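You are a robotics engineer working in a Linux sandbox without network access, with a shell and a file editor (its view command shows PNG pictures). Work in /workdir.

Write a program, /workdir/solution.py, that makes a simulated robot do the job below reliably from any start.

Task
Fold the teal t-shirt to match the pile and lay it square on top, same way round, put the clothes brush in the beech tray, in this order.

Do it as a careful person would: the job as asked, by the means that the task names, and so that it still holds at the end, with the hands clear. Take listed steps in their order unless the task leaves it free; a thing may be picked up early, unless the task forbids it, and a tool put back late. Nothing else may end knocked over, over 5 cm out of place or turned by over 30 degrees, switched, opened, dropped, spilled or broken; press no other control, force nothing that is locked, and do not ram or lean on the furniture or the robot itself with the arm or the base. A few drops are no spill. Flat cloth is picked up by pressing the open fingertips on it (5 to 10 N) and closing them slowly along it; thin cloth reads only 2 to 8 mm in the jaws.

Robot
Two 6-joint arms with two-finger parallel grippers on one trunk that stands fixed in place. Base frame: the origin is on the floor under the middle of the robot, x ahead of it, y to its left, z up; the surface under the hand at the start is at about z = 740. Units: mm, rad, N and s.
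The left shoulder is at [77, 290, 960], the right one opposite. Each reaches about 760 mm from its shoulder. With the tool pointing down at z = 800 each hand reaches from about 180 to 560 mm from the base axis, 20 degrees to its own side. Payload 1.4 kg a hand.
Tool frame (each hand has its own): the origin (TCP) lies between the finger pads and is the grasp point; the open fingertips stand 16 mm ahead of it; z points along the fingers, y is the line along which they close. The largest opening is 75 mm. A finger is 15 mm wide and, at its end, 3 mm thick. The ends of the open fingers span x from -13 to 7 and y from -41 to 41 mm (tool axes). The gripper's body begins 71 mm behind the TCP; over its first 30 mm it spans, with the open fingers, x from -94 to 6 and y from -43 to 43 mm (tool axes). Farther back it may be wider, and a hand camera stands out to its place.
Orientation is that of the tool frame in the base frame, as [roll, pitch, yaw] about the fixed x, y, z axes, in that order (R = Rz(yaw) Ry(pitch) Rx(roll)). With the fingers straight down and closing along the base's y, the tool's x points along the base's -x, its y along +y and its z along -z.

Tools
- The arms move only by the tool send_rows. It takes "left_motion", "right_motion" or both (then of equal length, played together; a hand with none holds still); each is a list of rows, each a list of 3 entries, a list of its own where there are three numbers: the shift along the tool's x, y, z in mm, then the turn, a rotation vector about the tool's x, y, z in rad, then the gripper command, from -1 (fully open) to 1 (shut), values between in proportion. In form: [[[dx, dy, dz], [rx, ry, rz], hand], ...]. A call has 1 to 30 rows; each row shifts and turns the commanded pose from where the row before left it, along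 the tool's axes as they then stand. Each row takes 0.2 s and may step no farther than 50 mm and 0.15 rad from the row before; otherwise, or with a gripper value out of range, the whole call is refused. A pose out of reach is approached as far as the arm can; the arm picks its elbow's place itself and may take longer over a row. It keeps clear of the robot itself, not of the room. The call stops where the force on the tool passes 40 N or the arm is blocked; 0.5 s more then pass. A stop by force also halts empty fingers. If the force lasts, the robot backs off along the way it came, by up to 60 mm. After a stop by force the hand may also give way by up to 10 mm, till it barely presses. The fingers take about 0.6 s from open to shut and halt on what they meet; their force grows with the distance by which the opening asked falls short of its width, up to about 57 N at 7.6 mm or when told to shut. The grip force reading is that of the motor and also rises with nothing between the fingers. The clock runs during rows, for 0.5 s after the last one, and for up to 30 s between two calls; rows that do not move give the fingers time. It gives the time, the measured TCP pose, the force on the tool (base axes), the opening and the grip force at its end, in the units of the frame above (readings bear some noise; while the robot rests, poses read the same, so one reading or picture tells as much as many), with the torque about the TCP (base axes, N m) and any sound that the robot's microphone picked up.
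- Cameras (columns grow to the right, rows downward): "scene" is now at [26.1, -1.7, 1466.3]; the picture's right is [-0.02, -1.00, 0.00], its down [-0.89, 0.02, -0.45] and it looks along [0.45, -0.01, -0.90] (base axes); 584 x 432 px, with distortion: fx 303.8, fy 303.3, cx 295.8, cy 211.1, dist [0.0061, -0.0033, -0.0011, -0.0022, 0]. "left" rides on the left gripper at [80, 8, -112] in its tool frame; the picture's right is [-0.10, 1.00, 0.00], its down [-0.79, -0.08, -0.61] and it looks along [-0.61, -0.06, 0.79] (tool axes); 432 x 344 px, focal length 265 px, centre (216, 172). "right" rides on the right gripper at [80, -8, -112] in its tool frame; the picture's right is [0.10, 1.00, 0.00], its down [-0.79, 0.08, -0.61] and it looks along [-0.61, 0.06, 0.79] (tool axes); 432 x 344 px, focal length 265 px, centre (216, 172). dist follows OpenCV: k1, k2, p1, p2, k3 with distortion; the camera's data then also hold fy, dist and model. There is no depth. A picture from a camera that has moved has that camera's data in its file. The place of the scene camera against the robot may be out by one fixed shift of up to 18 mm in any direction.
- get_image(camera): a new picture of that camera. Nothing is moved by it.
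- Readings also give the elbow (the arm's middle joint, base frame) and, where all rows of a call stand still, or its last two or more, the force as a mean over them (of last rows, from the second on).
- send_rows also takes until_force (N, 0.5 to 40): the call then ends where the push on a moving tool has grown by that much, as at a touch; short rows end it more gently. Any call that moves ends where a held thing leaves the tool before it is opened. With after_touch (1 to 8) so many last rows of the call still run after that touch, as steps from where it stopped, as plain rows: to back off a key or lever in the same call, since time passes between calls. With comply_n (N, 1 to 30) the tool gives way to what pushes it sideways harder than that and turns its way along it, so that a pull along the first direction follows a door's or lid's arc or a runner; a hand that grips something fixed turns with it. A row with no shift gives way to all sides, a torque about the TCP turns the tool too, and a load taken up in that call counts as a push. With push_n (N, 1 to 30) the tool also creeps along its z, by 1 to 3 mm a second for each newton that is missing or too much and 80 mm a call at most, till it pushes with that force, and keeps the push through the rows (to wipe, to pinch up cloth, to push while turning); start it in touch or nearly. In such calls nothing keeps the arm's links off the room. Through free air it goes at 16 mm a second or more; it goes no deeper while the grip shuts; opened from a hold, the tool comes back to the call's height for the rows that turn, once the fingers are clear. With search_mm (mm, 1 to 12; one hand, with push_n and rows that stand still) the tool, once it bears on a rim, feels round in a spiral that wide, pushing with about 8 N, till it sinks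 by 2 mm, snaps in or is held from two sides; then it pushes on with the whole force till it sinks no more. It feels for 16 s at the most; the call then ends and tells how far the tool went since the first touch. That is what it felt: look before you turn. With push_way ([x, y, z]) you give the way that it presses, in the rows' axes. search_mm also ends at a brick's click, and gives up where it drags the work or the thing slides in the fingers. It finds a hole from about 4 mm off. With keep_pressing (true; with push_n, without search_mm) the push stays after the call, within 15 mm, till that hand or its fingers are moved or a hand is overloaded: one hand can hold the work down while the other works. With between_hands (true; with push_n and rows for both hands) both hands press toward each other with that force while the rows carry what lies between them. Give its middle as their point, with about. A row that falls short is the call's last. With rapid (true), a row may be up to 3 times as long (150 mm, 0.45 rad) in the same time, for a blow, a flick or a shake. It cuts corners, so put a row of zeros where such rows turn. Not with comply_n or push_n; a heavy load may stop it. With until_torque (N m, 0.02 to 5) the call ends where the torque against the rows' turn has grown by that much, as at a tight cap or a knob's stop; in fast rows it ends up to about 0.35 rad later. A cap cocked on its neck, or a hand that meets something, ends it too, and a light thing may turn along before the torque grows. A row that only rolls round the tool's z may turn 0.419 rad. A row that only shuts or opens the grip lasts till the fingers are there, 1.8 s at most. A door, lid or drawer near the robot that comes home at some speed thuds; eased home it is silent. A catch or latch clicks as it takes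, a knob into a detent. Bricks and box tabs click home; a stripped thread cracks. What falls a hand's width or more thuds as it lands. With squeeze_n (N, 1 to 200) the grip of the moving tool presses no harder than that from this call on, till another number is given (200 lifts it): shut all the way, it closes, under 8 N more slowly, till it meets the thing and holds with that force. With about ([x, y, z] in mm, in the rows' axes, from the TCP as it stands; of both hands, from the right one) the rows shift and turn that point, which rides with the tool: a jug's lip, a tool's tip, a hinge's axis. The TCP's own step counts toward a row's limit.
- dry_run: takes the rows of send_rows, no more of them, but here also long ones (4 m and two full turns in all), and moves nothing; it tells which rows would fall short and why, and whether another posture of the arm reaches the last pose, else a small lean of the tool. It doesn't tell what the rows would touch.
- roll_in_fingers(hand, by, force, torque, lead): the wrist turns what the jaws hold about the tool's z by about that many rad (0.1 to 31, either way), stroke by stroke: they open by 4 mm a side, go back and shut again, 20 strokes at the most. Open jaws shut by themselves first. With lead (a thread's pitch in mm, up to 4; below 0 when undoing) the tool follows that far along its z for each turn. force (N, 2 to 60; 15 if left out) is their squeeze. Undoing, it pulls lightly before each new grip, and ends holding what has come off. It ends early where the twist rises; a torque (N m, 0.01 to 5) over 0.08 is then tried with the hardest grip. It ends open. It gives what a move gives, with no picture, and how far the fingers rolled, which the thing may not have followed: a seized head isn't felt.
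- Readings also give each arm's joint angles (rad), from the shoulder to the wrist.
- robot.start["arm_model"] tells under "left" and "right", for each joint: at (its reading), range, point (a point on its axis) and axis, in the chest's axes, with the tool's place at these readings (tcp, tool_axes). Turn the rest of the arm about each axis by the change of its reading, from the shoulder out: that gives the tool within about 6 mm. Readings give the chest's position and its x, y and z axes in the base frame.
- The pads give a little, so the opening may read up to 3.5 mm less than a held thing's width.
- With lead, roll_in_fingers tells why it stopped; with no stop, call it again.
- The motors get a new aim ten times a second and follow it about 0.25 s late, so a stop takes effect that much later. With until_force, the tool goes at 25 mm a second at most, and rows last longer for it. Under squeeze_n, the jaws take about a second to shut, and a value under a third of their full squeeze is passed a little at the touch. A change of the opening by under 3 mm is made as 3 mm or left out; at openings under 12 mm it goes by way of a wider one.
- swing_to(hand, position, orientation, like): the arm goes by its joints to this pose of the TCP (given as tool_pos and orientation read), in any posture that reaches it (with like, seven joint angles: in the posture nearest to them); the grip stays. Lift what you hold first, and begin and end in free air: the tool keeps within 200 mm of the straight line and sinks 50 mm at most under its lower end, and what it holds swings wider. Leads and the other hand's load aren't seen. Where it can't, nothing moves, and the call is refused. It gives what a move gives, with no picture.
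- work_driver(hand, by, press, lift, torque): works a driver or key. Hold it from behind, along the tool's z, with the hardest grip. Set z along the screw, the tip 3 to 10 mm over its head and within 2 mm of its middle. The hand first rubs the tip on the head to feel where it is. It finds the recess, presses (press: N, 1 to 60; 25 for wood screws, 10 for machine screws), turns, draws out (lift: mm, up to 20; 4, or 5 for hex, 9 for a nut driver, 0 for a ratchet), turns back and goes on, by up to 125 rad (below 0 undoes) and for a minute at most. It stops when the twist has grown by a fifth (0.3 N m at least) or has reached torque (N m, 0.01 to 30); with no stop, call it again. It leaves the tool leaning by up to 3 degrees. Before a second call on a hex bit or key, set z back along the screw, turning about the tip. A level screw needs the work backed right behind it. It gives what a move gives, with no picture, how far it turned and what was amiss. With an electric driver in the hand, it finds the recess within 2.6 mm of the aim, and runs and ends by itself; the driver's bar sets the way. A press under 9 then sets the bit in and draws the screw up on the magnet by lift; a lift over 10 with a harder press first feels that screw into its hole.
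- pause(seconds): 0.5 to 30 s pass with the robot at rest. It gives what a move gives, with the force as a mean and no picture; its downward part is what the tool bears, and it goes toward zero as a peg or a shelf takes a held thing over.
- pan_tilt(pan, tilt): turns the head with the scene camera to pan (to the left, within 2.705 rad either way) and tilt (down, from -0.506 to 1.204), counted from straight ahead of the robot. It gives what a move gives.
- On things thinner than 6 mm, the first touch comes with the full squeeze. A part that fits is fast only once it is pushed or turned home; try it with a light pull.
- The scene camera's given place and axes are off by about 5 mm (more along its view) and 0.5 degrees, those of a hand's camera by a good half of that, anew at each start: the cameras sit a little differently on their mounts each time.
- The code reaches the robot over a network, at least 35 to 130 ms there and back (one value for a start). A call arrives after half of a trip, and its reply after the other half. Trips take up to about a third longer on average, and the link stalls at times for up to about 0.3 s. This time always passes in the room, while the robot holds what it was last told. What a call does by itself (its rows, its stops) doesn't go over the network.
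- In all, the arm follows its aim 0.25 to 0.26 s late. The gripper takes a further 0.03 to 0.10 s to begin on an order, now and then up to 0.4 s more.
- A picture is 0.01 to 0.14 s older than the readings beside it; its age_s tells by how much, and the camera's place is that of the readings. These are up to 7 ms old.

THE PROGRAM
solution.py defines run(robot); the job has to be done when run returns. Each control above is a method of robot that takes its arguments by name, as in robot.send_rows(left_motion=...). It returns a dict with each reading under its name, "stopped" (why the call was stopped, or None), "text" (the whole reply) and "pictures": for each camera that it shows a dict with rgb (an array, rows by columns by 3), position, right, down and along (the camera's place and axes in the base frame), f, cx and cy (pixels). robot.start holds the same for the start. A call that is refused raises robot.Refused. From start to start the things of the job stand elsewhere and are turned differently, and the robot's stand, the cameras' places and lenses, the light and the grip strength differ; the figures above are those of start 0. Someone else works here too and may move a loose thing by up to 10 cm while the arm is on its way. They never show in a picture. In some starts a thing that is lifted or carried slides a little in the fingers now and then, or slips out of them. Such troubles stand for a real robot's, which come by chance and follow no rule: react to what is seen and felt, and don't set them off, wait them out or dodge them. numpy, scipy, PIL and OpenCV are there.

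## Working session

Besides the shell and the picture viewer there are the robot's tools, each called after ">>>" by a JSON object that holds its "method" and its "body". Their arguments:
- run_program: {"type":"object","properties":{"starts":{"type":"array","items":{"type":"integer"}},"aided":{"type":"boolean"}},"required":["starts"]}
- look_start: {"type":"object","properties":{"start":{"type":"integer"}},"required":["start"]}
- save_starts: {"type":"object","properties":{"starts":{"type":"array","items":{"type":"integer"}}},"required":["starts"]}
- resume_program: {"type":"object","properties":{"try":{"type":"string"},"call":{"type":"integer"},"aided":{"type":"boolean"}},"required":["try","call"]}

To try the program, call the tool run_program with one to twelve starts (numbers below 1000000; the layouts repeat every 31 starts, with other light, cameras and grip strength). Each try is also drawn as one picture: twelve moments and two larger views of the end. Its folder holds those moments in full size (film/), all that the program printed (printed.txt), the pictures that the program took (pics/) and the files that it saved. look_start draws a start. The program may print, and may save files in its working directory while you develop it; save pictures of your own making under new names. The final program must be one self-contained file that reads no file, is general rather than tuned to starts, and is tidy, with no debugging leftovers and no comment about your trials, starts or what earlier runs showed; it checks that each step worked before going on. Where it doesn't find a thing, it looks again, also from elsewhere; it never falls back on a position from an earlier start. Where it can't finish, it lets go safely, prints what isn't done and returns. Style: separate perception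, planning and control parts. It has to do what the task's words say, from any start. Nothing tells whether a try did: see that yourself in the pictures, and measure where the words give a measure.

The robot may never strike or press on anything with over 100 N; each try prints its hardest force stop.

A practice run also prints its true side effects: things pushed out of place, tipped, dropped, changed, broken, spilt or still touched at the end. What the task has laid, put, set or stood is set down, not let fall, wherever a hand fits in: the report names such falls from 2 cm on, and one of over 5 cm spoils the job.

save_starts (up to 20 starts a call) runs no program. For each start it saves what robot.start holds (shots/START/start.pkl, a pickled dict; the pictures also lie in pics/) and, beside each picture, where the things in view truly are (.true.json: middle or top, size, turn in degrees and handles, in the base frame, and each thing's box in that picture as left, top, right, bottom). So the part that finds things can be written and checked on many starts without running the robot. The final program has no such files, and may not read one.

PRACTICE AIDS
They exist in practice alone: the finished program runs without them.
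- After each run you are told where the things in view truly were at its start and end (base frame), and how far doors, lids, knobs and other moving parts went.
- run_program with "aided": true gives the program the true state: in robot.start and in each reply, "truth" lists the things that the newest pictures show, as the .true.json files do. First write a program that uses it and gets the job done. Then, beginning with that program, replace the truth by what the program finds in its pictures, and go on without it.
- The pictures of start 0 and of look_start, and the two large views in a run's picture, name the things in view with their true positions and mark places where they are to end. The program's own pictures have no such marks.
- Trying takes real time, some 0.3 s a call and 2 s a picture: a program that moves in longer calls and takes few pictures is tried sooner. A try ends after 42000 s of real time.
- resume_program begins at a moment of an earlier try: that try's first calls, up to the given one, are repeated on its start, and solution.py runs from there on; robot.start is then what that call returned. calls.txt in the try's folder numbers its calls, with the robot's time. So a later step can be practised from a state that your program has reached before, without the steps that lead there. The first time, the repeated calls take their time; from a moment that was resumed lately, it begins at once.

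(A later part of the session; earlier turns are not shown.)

```bash
cd /workdir && cat src/c_kin.py src/d_plan.py
```

```text
# ---------------------------------------------------------------------------------------------
# Planning: the arms' geometry
# ---------------------------------------------------------------------------------------------

FINGERTIP = np.array([-3.0, 0.0, 16.0])
WRIST = np.array([-44.0, 0.0, -166.3])
UPPER_ARM, FOREARM, WRIST_LINK, SHOULDER_Z = 264.0, 252.2, 74.0, 960.0
JOINT_GIVE = np.array([1.0, 1.0, 0.6, 5.0, 4.6, 4.6]) / 80e3  # rad per N mm
JOINT_LAG = np.array([3.5, 12.0, 7.0, 5.0]) / 1000  # rad by which friction holds the first four joints back
JOINT_SAG = np.array([0.0, 3.0, -3.0, 2.0]) / 1000
# Spheres round a hand, in tool axes (x, y, z, radius): camera, body, wrist.
HAND_HULL = np.array([[90, 0, -125, 24], [0, 40, -77, 7], [0, -40, -77, 7], [-92, 41, -78, 8], [-92, -41, -78, 8],
                      [-72, 0, -92, 24], [35, 0, -115, 16], [-44, 0, -125, 36], [-44, 0, -178, 40]], float)


def arm_base(hand):
    return np.array([60.0, 300.0 * SIDE[hand]])


def tool_axes(yaw=0.0, lean=0.0, toward=None):
    """Fingers down, closing square to the heading yaw, their tips leaning toward a heading (yaw if left out)."""
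    upright = turn(UP * math.radians(yaw)) @ np.diag([-1.0, 1.0, -1.0])
    hinge = at(way((yaw if toward is None else toward) - 90), 0)
    return turn(hinge * math.radians(lean)) @ upright


class Arm:
    """An arm's posture for a given place of its fingertips and given tool axes (joint angles in rad)."""

    def __init__(self, hand, tip, axes):
        self.tip, self.axes = tip, axes
        self.tcp = tip - axes @ FINGERTIP
        self.wrist = self.tcp + axes @ WRIST
        self.base = at(arm_base(hand), SHOULDER_Z)
        ahead = at(unit((self.wrist - self.base)[:2]), 0)
        self.hinge = np.array([-ahead[1], ahead[0], 0.0])
        pitch = math.atan2(axes[:, 2] @ ahead, axes[2, 2]) % (2 * math.pi)
        self.cuff = self.wrist - WRIST_LINK * (ahead * math.sin(pitch) + UP * math.cos(pitch))
        self.shoulder = self.base + 20.0 * ahead
        span = self.cuff - self.shoulder
        self.stretch = norm(span)
        bend = math.acos(min(1, max(-1, (self.stretch ** 2 - UPPER_ARM ** 2 - FOREARM ** 2) / (2 * UPPER_ARM * FOREARM))))
        self.lift = math.atan2(span @ ahead, span[2]) - math.atan2(FOREARM * math.sin(bend), UPPER_ARM + FOREARM * math.cos(bend))
        self.bend = bend + 0.24
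        self.nod = pitch - self.lift - self.bend
        self.sway = math.asin(min(1, max(-1, axes[:, 2] @ self.hinge)))
        unrolled = ahead * math.cos(pitch) - UP * math.sin(pitch)
        self.roll = math.atan2(-unrolled @ axes[:, 1], unrolled @ axes[:, 0])
        self.elbow = self.shoulder + UPPER_ARM * (ahead * math.sin(self.lift) + UP * math.cos(self.lift))
        self.wrist_motor = self.wrist - 66.0 * unrolled
        self.hull = self.tcp + HAND_HULL[:, :3] @ axes.T
        self.main_joints = np.array([math.atan2(ahead[1], ahead[0]), self.lift, self.bend, self.nod])

    def strain(self, floor=TABLE_Z):
        """By how much each joint limit, and the room to the floor and to the robot's plate, is overstepped."""
        joints = [(self.stretch - 510) / 150, self.lift - 2.0, self.bend - 2.85, abs(self.nod) - 1.48,
                  abs(self.sway) - 1.3, abs(self.roll) - 2.0]
        outside = (self.hull - PLATE_CORNER)[:, ::2]
        to_plate = np.linalg.norm(np.maximum(outside, 0), axis=1) + np.minimum(outside.max(1), 0)
        radii = HAND_HULL[:, 3]
        return np.maximum(np.concatenate([joints, (floor + 5 + radii - self.hull[:, 2]) / 120, (radii + 22 - to_plate) / 120]), 0)

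    def spheres(self):
        links = [self.shoulder + t * (self.elbow - self.shoulder) for t in (0, 0.25, 0.5, 0.75)]
        links += [self.elbow + t * (self.cuff - self.elbow) for t in (0, 0.25, 0.5, 0.75, 1)]
        fingers = [self.tcp, self.tcp + self.axes @ np.array([-16.0, 0.0, -32.0])]
        radii = [52, 52, 52, 52, 66, 34, 34, 34, 53, 37, 16, 30]
        return np.vstack([self.hull, links, self.wrist_motor, fingers]), np.concatenate([HAND_HULL[:, 3], radii])

    def gaps_to(self, other):
        (a, radii_a), (b, radii_b) = self.spheres(), other.spheres()
        return (np.linalg.norm(a[:, None] - b, axis=2) - radii_b).min(1) - radii_a

    def jacobian(self):
        """For each joint, the shift and the turn of the fingertips that it makes per rad."""
        pivots = np.array([self.base, self.shoulder, self.elbow, self.cuff, self.wrist, self.wrist])
        hinges = np.array([UP, self.hinge, self.hinge, self.hinge, unit(np.cross(self.hinge, self.wrist - self.cuff)), self.axes[:, 2]])
        return np.hstack([np.cross(hinges, self.tip - pivots), hinges])

    def flaws(self):
        """The shifts and turns of the fingertips that come from unread flaws of likely size: in the joints and in the arm's seat."""
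        joints = self.jacobian()
        offsets = np.radians([1.2, 3, 3, 3.5, 2, 3.5])
        gains = 0.025 * np.array([*(self.main_joints - (0, 0.8, 1.6, 0.7)), self.sway, self.roll])
        sags = joints[:, 2] * (0, 0.7e-4, 1e-4, 1.5e-4, 0, 0)
        seat = np.block([[8 * np.eye(3), np.zeros((3, 3))], [0.008 * np.cross(np.eye(3), self.tip - self.base), 0.008 * np.eye(3)]])
        return np.vstack([offsets[:, None] * joints, gains[:, None] * joints, (sags[:, None] * joints)[1:4], seat[:5]])

    def changed(self, shift_and_turn):
        return self.tip + shift_and_turn[:3], turn(shift_and_turn[3:]) @ self.axes

    def nudged(self, angles):
        """The pose that results when the first joints are turned on by small angles."""
        return self.changed(angles @ self.jacobian()[:len(angles)])

    def braced(self, force):
        """The pose to ask for so that the soft joints hold this one against a force on the fingertips."""
        return self.nudged(-JOINT_GIVE * (self.jacobian()[:, :3] @ force))


def settle(tips, wishes, free=None, floor=TABLE_Z, other=None, level=False):
    """The tool axes nearest to the wished ones that the arms can take up, and the strain that is left.

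    Turning about the direction free costs less. other is the posture of an arm that holds still.
    With level, a hand's two fingertips stay at the same height.
    """
    hands = list(tips)
    tips = {h: at(tips[h], max(tips[h][2], floor)) for h in hands}
    weight = np.eye(3) if free is None else np.eye(3) - 0.6 * np.outer(free, free)

    def strains(turns):
        arms = [Arm(h, tips[h], turn(r) @ wishes[h]) for h, r in zip(hands, turns.reshape(-1, 3))]
        parts = [arm.strain(floor) for arm in arms]
        parts += [[level * arm.axes[2, 1]] for arm in arms]
        arms += [other] if other else []
        if len(arms) == 2:
            parts.append(np.maximum(25 - arms[0].gaps_to(arms[1]), 0) / 200)
        return np.concatenate(parts)

    def costs(turns):
        return np.concatenate([(turns.reshape(-1, 3) @ weight).ravel(), 15 * strains(turns)])

    def lean_out(h):
        hinge = at(way(heading(tips[h][:2] - arm_base(h)) - 90), 0)
        return min((hinge * a for a in np.arange(-0.4, 1.9, 0.1)),
                   key=lambda r: math.hypot(norm(r), 15 * norm(Arm(h, tips[h], turn(r) @ wishes[h]).strain(floor))))

    turns = np.zeros(3 * len(hands))
    if np.abs(strains(turns)).max() > 0.01:
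        first = np.concatenate([lean_out(h) for h in hands])
        turns = first + least_squares(lambda r: costs(first + r), turns, bounds=(-0.7, 0.7), x_scale=0.1, max_nfev=40, ftol=1e-3).x
    return {h: turn(r) @ wishes[h] for h, r in zip(hands, turns.reshape(-1, 3))}, np.abs(strains(turns)).max()


@dataclass
class Stop:
    """A point on the hands' way: fingertip places, wished tool axes and openings, each by hand.

    What is left out stays as it was. The way there is made in steps of at most pace mm, in rows rows at least.
    loads are the forces (N) that the fingertips are to bear there.
    """
    tips: dict
    axes: dict = field(default_factory=dict)
    opening: float = None
    pace: float = 30.0
    rows: int = 1
    free: np.ndarray = None
    floor: float = TABLE_Z
    loads: dict = field(default_factory=dict)


# ---------------------------------------------------------------------------------------------
# Planning: the job
#
# The shirt is pinched at the hem and the shoulder on its left fold line, hung up, and laid down with
# a sweep out and back that leaves both sides folded under: a strip. The pile is slid up to the strip's
# hem. The strip is lifted by its middle and drawn onto the pile, which folds its lower half under.
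# Then the pile is slid back to its place.
# ---------------------------------------------------------------------------------------------

STRIP_SIZE = (460.0, 216.0)
STRIP_Z = TABLE_Z + 15  # height of its rounded edges
STRIP_HEADING = 77.0
STRIP_ENDS = {"left": (226.0, 92.0), "right": (-206.0, 92.0)}  # where the pinches end, in the strip's axes
STRIP_SPARE = {"left": -8.0, "right": -20.0}  # a little narrower at the hem, which is to lie hidden
PINCH_OPENING = 38.0
HEM_GAP = 16.0  # between the strip and the pile
PILE_DRAG = 2.4  # N
PILE_GYRATION = 105.0  # the radius at which friction resists the pile's turning
JAW_SKEW = 4.0  # between the line of the two open fingertips and the tool's y
EASY_REACH = 620.0  # from an arm's base to where it pinches well
BRUSH_GRIP = 12.0  # height of the fingertips over the foot of the brush
HANDOVER = Box(np.array([400.0, 0.0]), 0.0, BRUSH.size)


def level_axes(places, wishes, z=CLOTH_Z):
    """Tool axes near the wished ones with which each hand's two fingertips meet the table together."""
    hinge = next(iter(wishes.values()))[:, 1]
    return settle({h: at(places[h], z) for h in places}, wishes, hinge, level=True)[0]


def plan_strip(tray, clutter):
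    """Where the strip is to lie: clear of other things, and with room for the pile at its hem."""
    def cost(strip):
        berth = pile_berth(strip)
        crowding = max(22 - strip.distance(clutter).min(initial=99), 0) + max(30 - tray.distance(berth.corners()).min(), 0)
        return norm(strip.point(-strip.size[0] / 2, 0) - (382, -47)) + 3 * crowding

    hems = [np.array([x, y]) for x in np.arange(352.0, 383, 5) for y in np.arange(-97.0, -46, 5)]
    return min((Box(hem + way(STRIP_HEADING) * STRIP_SIZE[0] / 2, STRIP_HEADING, STRIP_SIZE) for hem in hems), key=cost)


def pile_berth(strip):
    """The pile in line with a strip, its collar end toward the strip's hem."""
    return Box(strip.point(-(strip.size[0] + PILE.size[0]) / 2 - HEM_GAP, 0), strip.heading, PILE.size)


def plan_brush_rest(strip, pile, clutter):
    """A free place left of the strip where the brush can wait."""
    def cost(rest):
        crowding = max(50 - rest.distance(clutter).min(initial=99), 0) + max(70 - strip.distance(rest.corners()).min(), 0)
        return norm(rest.middle - (290, 530)) + 6 * crowding

    nearest = max(pile.corners()[:, 0].min() + 5, 235)
    places = [np.array([x, y]) for x in nearest + np.arange(0, 200, 10) for y in np.arange(470.0, 620, 10)]
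    return min((Box(place, 80.0, BRUSH.size) for place in places), key=cost)


def fold_line_pinch(shirt, hand, deeper=0.0):
    """Where and with which tool axes a hand pinches the left fold line: the right at the hem, the left at the shoulder."""
    corner, distance, inset = {"right": (142, 88, 18), "left": (70, -191, 9)}[hand]
    edge, inward = edge_point(shirt, corner, distance)
    place = {hand: edge + (inset + deeper) * way(inward)}
    return place, level_axes(place, {hand: tool_axes(0)})


def plan_draw(shirt):
    """Where the hands press on the left sleeve and hem corner, and how they slide, to bring the shoulder within reach; None if it is."""
    shoulder = fold_line_pinch(shirt, "left")[0]["left"]
    excess = norm(shoulder - arm_base("left")) - EASY_REACH
    if excess < 30:
        return None
    places = {"left": shirt[np.argmax(shirt @ way(70))] + 55 * way(-108), "right": shirt[np.argmax(shirt @ way(142))] + 58 * way(-58)}
    axes = level_axes(places, {"left": tool_axes(-18), "right": tool_axes(45, 25)})
    return places, axes, min(1.1 * excess, 100) * unit(places["left"] - shoulder)


def sight_stops(shirt, hand):
    """Stops from which a hand's camera sees the shirt's edge in many postures; the last is over the hand's first pinch."""
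    side, middle = SIDE[hand], shirt.mean(0)

    def toward(corner, inset, distance, yaw=0.0, lean=0.0):
        place = shirt[np.argmax(shirt @ way(corner * side))]
        place = at(place + inset * unit(middle - place), CLOTH_Z)
        reach = heading(place[:2] - arm_base(hand))
        axes = wish = tool_axes(reach + yaw, lean, reach)
        tip = place + distance * UP
        for _ in range(4):
            axes = settle({hand: tip}, {hand: wish})[0][hand]
            tip = np.maximum((tip + place - distance * axes[:, 2] + 0.28 * (distance - 160) * axes[:, 0]) / 2, (270, -np.inf, 0))
        return Stop({hand: tip}, {hand: axes}, PINCH_OPENING, pace=45)

    place, axes = fold_line_pinch(shirt, hand)
    return [toward(90, 70, 200, 75), toward(90, 40, 90), toward(90, 70, 200, -75), toward(140, 40, 120), toward(90, 230, 260),
            toward(-90, 60, 170, lean=20), Stop({hand: at(place[hand], 803)}, axes, pace=45)]


def wrap_course(held, strip):
    """The way of the hands from the two pinches on the fold line to the laid strip, in parts; then the way that lets go."""
    along, across = way(strip.heading), way(strip.heading - 90)
    ends = {h: strip.point(*STRIP_ENDS[h]) for h in HANDS}
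    first = (held["left"] + held["right"])[:2] / 2
    hang = (ends["left"] + ends["right"]) / 2 + 65 * across
    between = hang + (45, -85)

    def carried(middle, angle, span, z, left, right):
        return Stop({h: at(middle + SIDE[h] * way(angle) * span / 2, z) for h in HANDS}, {"left": left, "right": right})

    def swept(out, z, lean, spare=1.0, **more):
        tips = {h: at(ends[h] + (out + spare * STRIP_SPARE[h]) * across, z + spare * STRIP_SPARE[h]) for h in HANDS}
        axes = {h: tool_axes(strip.heading - 2 - 5 * SIDE[h], lean, strip.heading - 92) for h in HANDS}
        return Stop(tips, axes, free=at(along, 0), **more)

    lift = [Stop({"left": at(held["left"], 800)}, pace=20),
            carried(0.7 * first + 0.3 * between, 15, 360, 840, tool_axes(15, 15, 0), tool_axes(25, 30, 60)),
            carried(0.2 * first + 0.8 * between, 42, 405, 940, tool_axes(40, 20, 0), tool_axes(45, 20, 30)),
            carried((between + hang) / 2, 62, 428, 1060, tool_axes(58, 35, 0), tool_axes(72, 30, 0)),
            swept(72, 1140, 45, 0.5), swept(12, 1150, 45, 0.5, pace=15)]
    out = [swept(37, 1110, 42, 0.7, pace=15), swept(187, 1011, 35, pace=22), swept(273, 925, 35, pace=22)]
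    back = [swept(136, 855, 30, 0.5, pace=20), swept(25, 772, 20, 0, pace=20), swept(0, 752, 20, 0, pace=10)]
    let_go = [swept(-3, 758, 20, 0, opening=30, rows=3), swept(-15, 780, 10, 0, pace=10), swept(-5, 830, 0, 0)]
    return [lift, out, back], let_go


def middle_pinches(strip, outline, deeper=0.0):
    """Where and with which tool axes the hands pinch the two edges of the strip, on the line of its last fold."""
    station = strip.size[0] / 2 - 240
    right, left = strip_edges(outline, strip, station)
    places = {"left": strip.point(station, left - 15 - deeper), "right": strip.point(station, right + 15 + deeper)}
    return places, level_axes(places, {"left": tool_axes(strip.heading - 90, 10), "right": tool_axes(strip.heading - 75, 10)}, 745)


def flip_course(held, axes, strip, pile):
    """The way that draws the strip, held at its middle, in an arch onto the pile; then the way that lets go."""
    first, last = (held["left"] + held["right"])[:2] / 2, pile.point(-105, 0)
    span = norm((held["left"] - held["right"])[:2]) + 4
    top = PILE_TOP - TABLE_Z

    def stop(share, height, wider=0.0, pace=49.0, **more):
        turned = share * wrap(pile.heading - strip.heading)
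        left = way(strip.heading + 90 + turned)
        tips = {h: at(first + share * (last - first) + SIDE[h] * left * (span + wider) / 2, TABLE_Z + height) for h in HANDS}
        return Stop(tips, {h: turn(UP * math.radians(turned)) @ axes[h] for h in HANDS}, pace=pace, free=at(left, 0), **more)

    keys = np.array([(0.01, 25), (0.2, 100), (0.5, 140), (0.72, 152), (0.9, 118), (1.0, top + 22)])
    run = np.concatenate([[0], np.cumsum(np.linalg.norm(np.diff(keys, axis=0) * (norm(last - first), 1), axis=1))])
    arch = PchipInterpolator(run, keys)(np.linspace(0, run[-1], int(run[-1] / 20) + 2)[1:])
    let_go = [stop(1, top + 24, opening=32, rows=3, floor=PILE_TOP), stop(1.012, top + 55, 20, 10), stop(0.96, top + 95, 40, 30)]
    return [[stop(*keys[0], pace=10)], [stop(*point) for point in arch]], let_go


def arc(pile, distance, turned):
    """The pile after it has slid to its left by a distance (below zero: to its right) while turning evenly."""
    chord = distance * np.sinc(turned / 360)
    return pile.at(pile.middle + chord * way(pile.heading + 90 + turned / 2), pile.heading + turned)


def plan_arcs(pile, distance, miss):
    """One or two arcs, each a distance and a turn, after which a function of the pile's place gives the least miss."""
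    def misfit(guess):
        end = pile
        for turned in guess[1:]:
            end = arc(end, guess[0], turned)
        bends = np.abs(guess[1:]) / (abs(guess[0]) + 1)
        backward = max(10 - guess[0] * np.sign(distance), 0)
        return np.concatenate([miss(end), bends / 0.35, np.maximum(bends - 0.33, 0) / 0.01, [backward]])

    fits = [least_squares(misfit, [distance / count] + [0.0] * count) for count in (1, 2)]
    length, *turns = min(fits, key=lambda fit: fit.cost + 0.3 * len(fit.x)).x
    return [(length, turned) for turned in turns]


def can_straddle(pile, home, berth):
    """Whether the right hand fits behind the pile's rear right corner, clear of the robot and of the wall."""
    no_room_to_push = pile.middle[1] > berth.middle[1] - 60
    return no_room_to_push or pile.corners()[2, 0] > 235 and pile.middle[1] > max(home.middle[1] + 25, -290)


def plan_fetch(pile, berth, tray):
    """The arcs that take the pile to where both hands reach it."""
    def miss(end):
        corners = end.corners()
        return [max(255 - corners[2, 0], 0) / 6, max(280 - end.middle[0], 0) / 15, max(25 - tray.distance(corners).min(), 0) / 4,
                (end.middle[1] - berth.middle[1] + 42) / 2, (end.heading - 38) / 8]

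    return plan_arcs(pile, max(berth.middle[1] - 42 - pile.middle[1], 30), miss)


def plan_return(pile, home):
    return plan_arcs(pile, pile.local(home.middle)[1], lambda end: [*(end.middle - home.middle) / (6, 3), wrap(end.heading - home.heading) / 3])


def in_groups(stops, size=5):
    count = math.ceil(len(stops) / size)
    return [stops[len(stops) * i // count:len(stops) * (i + 1) // count] for i in range(count)]


def push_course(pile, arcs, topped):
    """Groups of stops with which the open right hand pushes the pile by its side along arcs; then the way off it."""
    side = np.sign(arcs[0][0])
    lean, drag = (18, 1.3 * PILE_DRAG) if topped else (10, PILE_DRAG)
    first_lean = -14 if side > 0 else lean  # at the table's end the wrist keeps away from the wall
    start = pile.middle

    def stop(pile, ahead, gap, z=745.0, force=0.0, pace=30.0):
        push = pile.heading + 90 * side
        tilt = min(lean, first_lean + 16 * (gap < 20) + norm(pile.middle - start) / 5)
        tip = at(pile.point(ahead, -side * (pile.size[1] / 2 + 14 + gap)), z)
        return Stop({"right": tip}, {"right": tool_axes(wrap(push + 180 + JAW_SKEW), tilt, push)}, FULL_OPENING, pace,
                    floor=745, loads={"right": -force * at(way(push), 0)})

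    groups = []
    for distance, turned in arcs:
        ahead = float(np.clip(PILE_GYRATION ** 2 * math.radians(turned) / distance, -58, 58))
        if not groups:
            groups.append([stop(pile, ahead, 36, 860, pace=48), stop(pile, ahead, 36, 780), stop(pile, ahead, 36, 748, pace=8)])
        groups.append([stop(pile, ahead, 12, pace=14), stop(pile, ahead, 3, pace=10), stop(pile, ahead, 0, force=drag, pace=8)])
        steps = math.ceil(abs(distance) / 12)
        groups += in_groups([stop(arc(pile, t * distance, t * turned), ahead, 0, force=drag) for t in np.arange(1, steps + 1) / steps])
        pile = arc(pile, distance, turned)
        groups.append([stop(pile, ahead, 2, pace=10), stop(pile, ahead, 14, pace=12)])
    return groups, [stop(pile, ahead, 19, 760, pace=15), stop(pile, ahead, 40, 860, pace=40)]


def two_hand_course(stop, poses, gap, force):
    """Groups of stops with which both hands close in on the pile and take it through poses; then the way off it."""
    first, last = poses[0], poses[-1]
    groups = [[stop(first, gap, 105, pace=48), stop(first, gap, 34), stop(first, gap, 2, pace=8)],
              [stop(first, 3, pace=8), stop(first, 0, force=force / 2, pace=6)]]
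    groups += in_groups([stop(pose, 0, force=force) for pose in poses[1:]])
    return groups, [stop(last, 2, 1, pace=8), stop(last, 0.5 * gap, 16, pace=10), stop(last, gap, 45, pace=20), stop(last, gap, 115, pace=35)]


def shares(pile, goal):
    steps = math.ceil(math.hypot(norm(goal.middle - pile.middle), 2.4 * wrap(goal.heading - pile.heading)) / 12)
    return np.linspace(0, 1, steps + 2)


def berth_course(pile, berth, gap):
    """The open fingers of the two hands straddle opposite corners of the pile and guide it to its berth."""
    half = np.array(pile.size) / 2
    opening = 56.0

    def pose(share):
        askew = (1 - share) * wrap(pile.heading - berth.heading)
        ahead, left = (1 - share) * berth.local(pile.middle)
        return berth.at(berth.point(min(ahead, half[0] - half @ np.abs(way(askew)) + 12 * (1 - share)), left), berth.heading + askew)

    def stop(pile, gap, height=0.0, force=0.0, pace=30.0):
        diagonal = pile.heading + 45
        skew = {"left": 0.0, "right": np.clip(min((275 - pile.corners()[2, 0]) / 1.5, 100 - diagonal), 0, 22)}  # clear of the robot
        axes = {h: tool_axes(diagonal - 180 + skew[h], lean) for h, lean in zip(HANDS, (32, -10))}
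        outward = {h: gap * way(diagonal) + 7 * way(diagonal + skew[h]) - opening / 2 * way(diagonal - skew[h]) for h in HANDS}
        tips = {h: at(pile.point(*SIDE[h] * half) + SIDE[h] * outward[h], 746.5 + 1.5 * SIDE[h] + height) - 3 * axes[h][:, 0] for h in HANDS}
        return Stop(tips, axes, opening, pace, floor=745, free=axes["left"][:, 1], loads={h: SIDE[h] * force * at(way(diagonal), 0) for h in HANDS})

    return two_hand_course(stop, [pile] + [pose(share) for share in shares(pile, berth)[1:]], gap, 4.0)


def twist_course(pile, goal, tray):
    """The shut fingers of the two hands push on opposite sides of the pile, near its ends, and turn it clockwise."""
    contact = np.array([80.0, pile.size[1] / 2])

    def pose(share):
        return pile.at(pile.middle + min(2.5 * share, 1) * (goal.middle - pile.middle), pile.heading + share * wrap(goal.heading - pile.heading))

    def stop(pile, gap, height=0.0, force=0.0, pace=30.0):
        outward = at(way(pile.heading + 90), 0)
        axes = {"left": tool_axes(-86, 38), "right": tool_axes(-65, 12, pile.heading + 90)}
        girth = {h: np.abs(outward @ axes[h]) @ [7.5, 3, 0] for h in HANDS}
        tips = {h: at(pile.point(*SIDE[h] * contact), 745.5 + SIDE[h] + height) + SIDE[h] * outward * (gap + girth[h]) - 3 * axes[h][:, 0] for h in HANDS}
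        return Stop(tips, axes, 0, pace, floor=745, free=outward, loads={h: SIDE[h] * force * outward for h in HANDS})

    gap = float(np.clip(tray.distance(pile.point(*-contact)) - 22, 16, 24))
    return two_hand_course(stop, [pose(share) for share in shares(pile, goal)], gap, 1.1 * PILE_DRAG)


def brush_axes(hand, brush, z, pitch=0.0):
    """The tool axes with which a hand holds the brush across its width, and how far they make it hang lower."""
    reach = heading(brush.middle - arm_base(hand))
    options = []
    for yaw in (brush.heading, brush.heading + 180):
        if abs(wrap(yaw - reach)) < 112:
            wish = tool_axes(yaw, pitch)
            hinge = at(way(reach - 90), 0)
            axes = settle({hand: at(brush.middle, z)}, {hand: wish}, hinge)[0][hand]
            options.append((norm(rotvec_of(axes @ wish.T)) + abs(wrap(yaw - reach)) / 1000, axes, axes @ wish.T))
    _, axes, tilt = min(options, key=lambda option: option[0])
    return axes, np.abs(brush.axes() @ tilt[2, :2]) @ brush.size / 2


def carry_course(hand, start, goal, z, pitch, clearance, pile):
    """The way that takes the held brush, low and round the pile, to above a goal where the fingertips are to end at height z."""
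    axes, droop = brush_axes(hand, goal, z, pitch)
    height = z + droop + clearance
    course = [Stop({hand: at(start, min(height, start[2] + 14))}, pace=15)]
    line = np.linspace(start[:2], goal.middle, 20)
    if pile.distance(line).min() < 90:
        corner = pile.point(pile.size[0] / 2 + 90, pile.size[1] / 2 + 100)
        course.append(Stop({hand: at(corner, height)}, {hand: tool_axes(heading(-axes[:2, 0]), pitch)}, pace=25))
    course.append(Stop({hand: at(goal.middle, height)}, {hand: axes}, pace=25))
    return course
```

```bash
cd /workdir && cat src/e_ctl.py; cat mk.sh; cat dev/log.py
```

```text
# ---------------------------------------------------------------------------------------------
# Control: moving the arms
# ---------------------------------------------------------------------------------------------

SQUEEZE = 50.0  # N


class Hands:
    """Plays ways on the robot. aim is each hand's last goal as a true pose; told and sent are poses as they are read."""

    def __init__(self, robot):
        self.robot = robot
        self.reply = robot.start
        self.calibration = {h: Calibration(h) for h in HANDS}
        self.told = {h: self.reading(h) for h in HANDS}
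        self.aim, self.sent = dict(self.told), dict(self.told)
        self.drag = {h: np.zeros(4) for h in HANDS}
        self.jaws = {h: 0.0 if self.grip_force(h) > 5 else min(self.opening(h), FULL_OPENING) for h in HANDS}

    def reading(self, hand):
        axes = Rotation.from_euler("xyz", self.reply[hand + "_orientation"]).as_matrix()
        return np.array(self.reply[hand + "_tool_pos"], float) + axes @ FINGERTIP, axes

    def pose(self, hand):
        return self.calibration[hand].true_pose(*self.reading(hand))

    def tip(self, hand):
        return self.pose(hand)[0]

    def opening(self, hand):
        return self.reply[hand + "_opening"]

    def grip_force(self, hand):
        return self.reply[hand + "_grasp_force"]

    def move(self, *stops):
        """Takes the hands through the stops."""
        hands = [h for h in HANDS if any(h in stop.tips for stop in stops)]
        course = [{h: (*self.told[h], self.jaws[h]) for h in hands}]
        for stop in stops:
            course += self.leg(course[-1], stop)
        course, setbacks = course[1:], 0
        while course:
            size = math.ceil(len(course) / math.ceil(len(course) / 30))
            part, course = course[:size], course[size:]
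            if not self.send(part):
                setbacks += 1
                course = self.rejoin(part, course, setbacks)

    def leg(self, start, stop):
        """The poses, row by row, that lead from start to a stop."""
        other = next((Arm(h, *self.aim[h]) for h in HANDS if h not in stop.tips), None)
        wishes = {h: stop.axes.get(h, self.aim[h][1]) for h in stop.tips}
        axes = settle(stop.tips, wishes, stop.free, stop.floor, other)[0]
        self.aim.update({h: (np.array(stop.tips[h], float), axes[h]) for h in axes})

        def eased(poses):
            tips = {h: poses[h][0] for h in stop.tips}
            axes = settle(tips, {h: poses[h][1] for h in tips}, stop.free, stop.floor - 10, other)[0]
            return {h: (tips[h], axes[h]) for h in tips}

        end = dict(start)
        for h, pose in eased({h: self.calibration[h].read_pose(*self.aim[h]) for h in axes}).items():
            end[h] = (*Arm(h, *pose).braced(stop.loads.get(h, np.zeros(3))), start[h][2] if stop.opening is None else stop.opening)
        poses = [start]
        for pose in self.between(start, end, min(stop.pace, 41), stop.rows):
            if not stop.loads and min(pose[h][0][2] for h in stop.tips) > stop.floor + 8:
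                pose.update({h: (*better, pose[h][2]) for h, better in eased(pose).items()})
            poses += self.between(poses[-1], pose, 42, 1, 0.13)
        return poses[1:]

    @staticmethod
    def between(start, end, pace, rows, turn_pace=0.12):
        turns = {h: rotvec_of(start[h][1].T @ end[h][1]) for h in start}
        for h in start:
            travel = norm(end[h][0] - start[h][0]) + 17 * norm(turns[h])
            rows = max(rows, math.ceil(travel / pace), math.ceil(norm(turns[h]) / turn_pace))
        return [{h: (start[h][0] + t * (end[h][0] - start[h][0]), start[h][1] @ turn(t * turns[h]),
                     start[h][2] + t * (end[h][2] - start[h][2])) for h in start} for t in np.arange(1, rows + 1) / rows]

    def send(self, poses, **options):
        """One call of rows. Tells whether they were all played in full."""
        motion = {}
        for h in poses[0]:
            rows = []
            for *wanted, self.jaws[h] in (pose[h] for pose in poses):
                (last_tip, last_axes), (tip, axes) = self.sent[h], self.lead(h, *wanted)
                shift = last_axes.T @ (tip - axes @ FINGERTIP - last_tip) + FINGERTIP
                grip = float(np.clip(1 - 2 * self.jaws[h] / FULL_OPENING, -1, 1))
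                rows.append([shift.tolist(), rotvec_of(last_axes.T @ axes).tolist(), grip])
                self.told[h], self.sent[h] = wanted, (tip, axes)
            motion[h + "_motion"] = rows
        self.reply = self.robot.send_rows(squeeze_n=SQUEEZE, **motion, **options)
        short = [h for h in poses[0] if self.reply["stopped"] or h + " hand out of reach" in self.reply["text"]]
        for h in short:
            self.told[h] = self.sent[h] = self.reading(h)
            self.drag[h] = np.zeros(4)
        return not short

    def lead(self, hand, tip, axes):
        """The pose to send for a wanted one: ahead of it by what friction holds the moving joints back."""
        arm = Arm(hand, tip, axes)
        moved = arm.main_joints - Arm(hand, *self.told[hand]).main_joints
        self.drag[hand] = np.clip(self.drag[hand] + np.clip(moved / 0.012, -0.5, 0.5), -1, 1)
        return arm.nudged((JOINT_LAG * self.drag[hand] - JOINT_SAG))

    def rejoin(self, part, rest, setbacks):
        """After a call that fell short: the poses that lead from where the hands are on along their way."""
        here = {h: (*self.told[h], self.jaws[h]) for h in part[0]}
        gaps = [max(norm(here[h][0] - pose[h][0]) for h in here) for pose in part]
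        if setbacks > 3 or min(gaps) > 60 or "blocked" in (self.reply["stopped"] or ""):
            self.aim.update({h: self.pose(h) for h in here})
            raise Trouble("an arm could not follow its way")
        if self.reply["stopped"]:
            rest = part[min(int(np.argmin(gaps)) + 1, len(part) - 1):] + rest
        return self.between(here, rest[0], 30, 1) + rest[1:] if rest else []

    def pinch(self, places, axes, opening, top=TABLE_Z, clear=18.0, press=6.0):
        """Presses the open fingertips on the cloth at the places and closes them along it."""
        places = {h: places[h] + axes[h][:2, 0] * np.clip(30 * axes[h][2, 0], -7, 7) for h in places}

        def over(height, offsets=None):
            return {h: at(places[h] + (offsets[h] if offsets else 0), top + height) for h in places}

        self.move(Stop(over(clear + 45), axes, opening, pace=48), Stop(over(clear), axes, pace=18))
        trim = {h: np.clip(0.6 * (places[h] - self.tip(h)[:2]), -6, 6) for h in places}
        firm, light = ({h: part * press * UP for h in places} for part in (1.0, 0.8))
        self.move(Stop(over(4, trim), axes, pace=6), Stop(over(3, trim), axes, pace=8, loads=light),
                  Stop(over(-1, trim), axes, 15, rows=math.ceil((opening - 15) / 6), loads=firm),
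                  Stop(over(0, trim), axes, 0, loads=firm), Stop(over(3, trim), axes, rows=3, loads=light))

    def slide(self, places, axes, shift, press=5.0):
        """Presses the open fingertips on the cloth at the places and slides it over the table."""
        def over(height, moved=0.0):
            return {h: at(places[h] + moved * shift, TABLE_Z + height) for h in places}

        loads = {h: press * UP for h in places}
        self.move(Stop(over(65), axes, PINCH_OPENING, pace=48), Stop(over(18), axes, pace=18), Stop(over(4), axes, pace=6), Stop(over(2), axes, loads=loads, rows=2),
                  Stop(over(2, 1), axes, pace=8, loads=loads), Stop(over(20, 1), axes, pace=8), Stop(over(70, 1), axes))

    def skim(self, groups, way_off):
        """Moves just above the table, group by group, and makes up for the height by which each group ends off.

        Where a hand is kept from its way, both go straight up instead.
        """
        trim = {h: 0.0 for h in HANDS}
        for stops in groups:
            self.move(*[replace(stop, tips={h: tip + trim[h] * UP for h, tip in stop.tips.items()}) for stop in stops])
            for h, tip in stops[-1].tips.items():
                high = self.tip(h)[2] - tip[2]
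                trim[h] = float(np.clip(trim[h] - high * (0.7 if high > 0 else 0.3), -10, 3))
                if high > 12 or norm(self.tip(h) - tip) > 28:
                    return self.move(Stop({h: at(self.tip(h), 860) for h in stops[-1].tips}, pace=20))
        self.move(*way_off)

    def let_go(self, hands, opening, rise=60.0):
        """Opens the fingers where they are and draws them off."""
        self.move(Stop({h: self.aim[h][0] + 3 * UP for h in hands}, opening=opening, rows=3),
                  Stop({h: self.aim[h][0] + rise * unit(UP - self.aim[h][1][:, 2]) for h in hands}, pace=15))

    def set_down(self):
        """Lowers whatever the hands hold until it is borne, and lets go of it."""
        hands = [h for h in HANDS if self.jaws[h] < self.opening(h) - 0.5 and self.grip_force(h) > 5]
        if hands:
            here = {h: (*self.told[h], self.jaws[h]) for h in hands}
            low = {h: (at(tip, min(tip[2], TABLE_Z + 22)), axes, jaws) for h, (tip, axes, jaws) in here.items()}
            self.send(self.between(here, low, 20, 1), until_force=8)
            self.aim.update({h: self.pose(h) for h in hands})
            self.let_go(hands, 60)

    def park(self):
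        """Takes both hands up and aside, out of the scene camera's view of the table."""
        rest = {h: np.array([330.0, 350 * SIDE[h], 1090.0]) for h in HANDS}
        hands = [h for h in HANDS if norm(self.aim[h][0] - rest[h]) > 1]
        if hands:
            self.move(Stop({h: np.maximum(self.aim[h][0], (270, -np.inf, 880)) for h in hands}, pace=45),
                      Stop({h: rest[h] for h in hands}, {h: tool_axes(10 * SIDE[h], 40) for h in hands}, pace=48))
cd /workdir; cat src/[a-y]_*.py dev/log.py "$@" > solution.py; python3 -m py_compile solution.py; date


import time, builtins, os, pickle, traceback
_LOG = open("log.txt", "w") if os.getcwd() != "/workdir" else None
_T0 = time.time()
_N = [0]
DATA = []


def log(*a):
    builtins.print(*a, file=_LOG, flush=True)


def _where():
    return ">".join(f.name for f in traceback.extract_stack() if f.name in dir(Job) + ["park", "pinch", "let_go", "calibrate", "slide", "set_down"] and f.name not in ("work", "__init__"))


def _b(b):
    return f"Box(np.array([{b.middle[0]:.0f}., {b.middle[1]:.0f}]), {b.heading:.1f}, ({b.size[0]:.0f}, {b.size[1]:.0f}))" if isinstance(b, Box) else type(b).__name__


def _send(self, poses, old=Hands.send, **k):
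    ok = old(self, poses, **k)
    _N[0] += 1
    L = self.reply
    log(f"#{_N[0]} {_where()} t={L['time_s']} wall={time.time()-_T0:.0f}", L['stopped'] or "")
    for h in poses[0]:
        p, R = self.pose(h)
        log(f"    {h[0]} tip={p.round()} err={np.round(p-self.aim[h][0])} rot={np.degrees(norm(rotvec_of(R @ self.aim[h][1].T))):.0f} z={R[:,2].round(2)} y={R[:,1].round(2)} F={np.round(L[h+'_ft_force'])} op={L[h+'_opening']} gf={L[h+'_grasp_force']:.0f}")
    extra = [l for l in L["text"].split("\n") if not l.startswith(("time_s", "left_", "right_", "left joints", "right joints", "chest", "head", "stops so far"))]
    if extra and _LOG:
        log("   TEXT", extra)
    return ok


def _leg(self, start, stop, old=Hands.leg):
    out = old(self, start, stop)
    self.strain = max(Arm(h, at(self.aim[h][0], max(self.aim[h][0][2], stop.floor)), self.aim[h][1]).strain(stop.floor).max() for h in stop.tips)
    off = {h: round(np.degrees(norm(rotvec_of(stop.axes[h].T @ self.aim[h][1])))) for h in stop.axes if h in stop.tips and stop.floor == 745 and stop.tips[h][2] < 755}
    if self.strain > 0.03 or max(off.values(), default=0) > 6:
        log("   !! strain", _where(), round(self.strain, 2), off, {h: np.round(p).tolist() for h, p in stop.tips.items()})
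    return out


def _picture(self, camera):
    r = self.robot.get_image(camera=camera)
    _N[0] += 1
    T = r.get("truth", [])
    T = T if isinstance(T, list) else T.get("things", [])
    log(f"#{_N[0]} pic {camera} {_where()}")
    for t in T if camera == "scene" else []:
        if t["name"].startswith("folded") or t["name"] == "clothes brush":
            log("   truth", t["name"][:7], t["centre"], t["yaw"] + 90)
    DATA.append(dict(n=_N[0], cam=camera, tag=_where(), truth=T, fix=self.fix, pic=r["pictures"][camera], poses={h: self.hands.reading(h) for h in HANDS}, op={h: self.hands.opening(h) for h in HANDS}, cal={h: (c.mount, c.sizes) for h, c in self.hands.calibration.items()}))
    if _LOG:
        pickle.dump(DATA, open("data.pkl", "wb"))
    return r["pictures"][camera]


def _find(self, name, finder, fresh=True, old=Eyes.find):
    out = old(self, name, finder, fresh)
    log("   SEEN", name, _b(out))
    return out


def _spy(name):
    old = globals()[name]

    def new(*a, **k):
        out = old(*a, **k)
        log("   NOTE", name, _b(out) if isinstance(out, Box) or out is None else np.round(out).tolist())
        return out
    globals()[name] = new


for _n in ("plan_strip", "plan_brush_rest", "measure_strip", "plan_arcs", "find_brush", "follow_tray"):
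    _spy(_n)
Hands.send, Hands.leg, Eyes.picture, Eyes.find = _send, _leg, _picture, _find


def _learn(self, *a, old=Calibration.learn):
    old(self, *a)
    p = a[0][-1].arm
    log("   NOTE cal", self.hand, np.round(self.true_pose(p.tip, p.axes)[0] - p.tip), np.round(np.degrees((self.sizes @ p.flaws())[3:])), np.round(self.mount[:3]))


Calibration.learn = _learn
_EYES = []


def _eyes(self, *a, old=Eyes.__init__):
    old(self, *a)
    _EYES.append(self)


def _pinch(self, places, *a, old=Hands.pinch, **k):
    old(self, places, *a, **k)
    for h in places:
        log("   PINCH", h, places[h].round(), self.opening(h))
        _EYES[-1].picture(h)


Eyes.__init__, Hands.pinch = _eyes, _pinch
```

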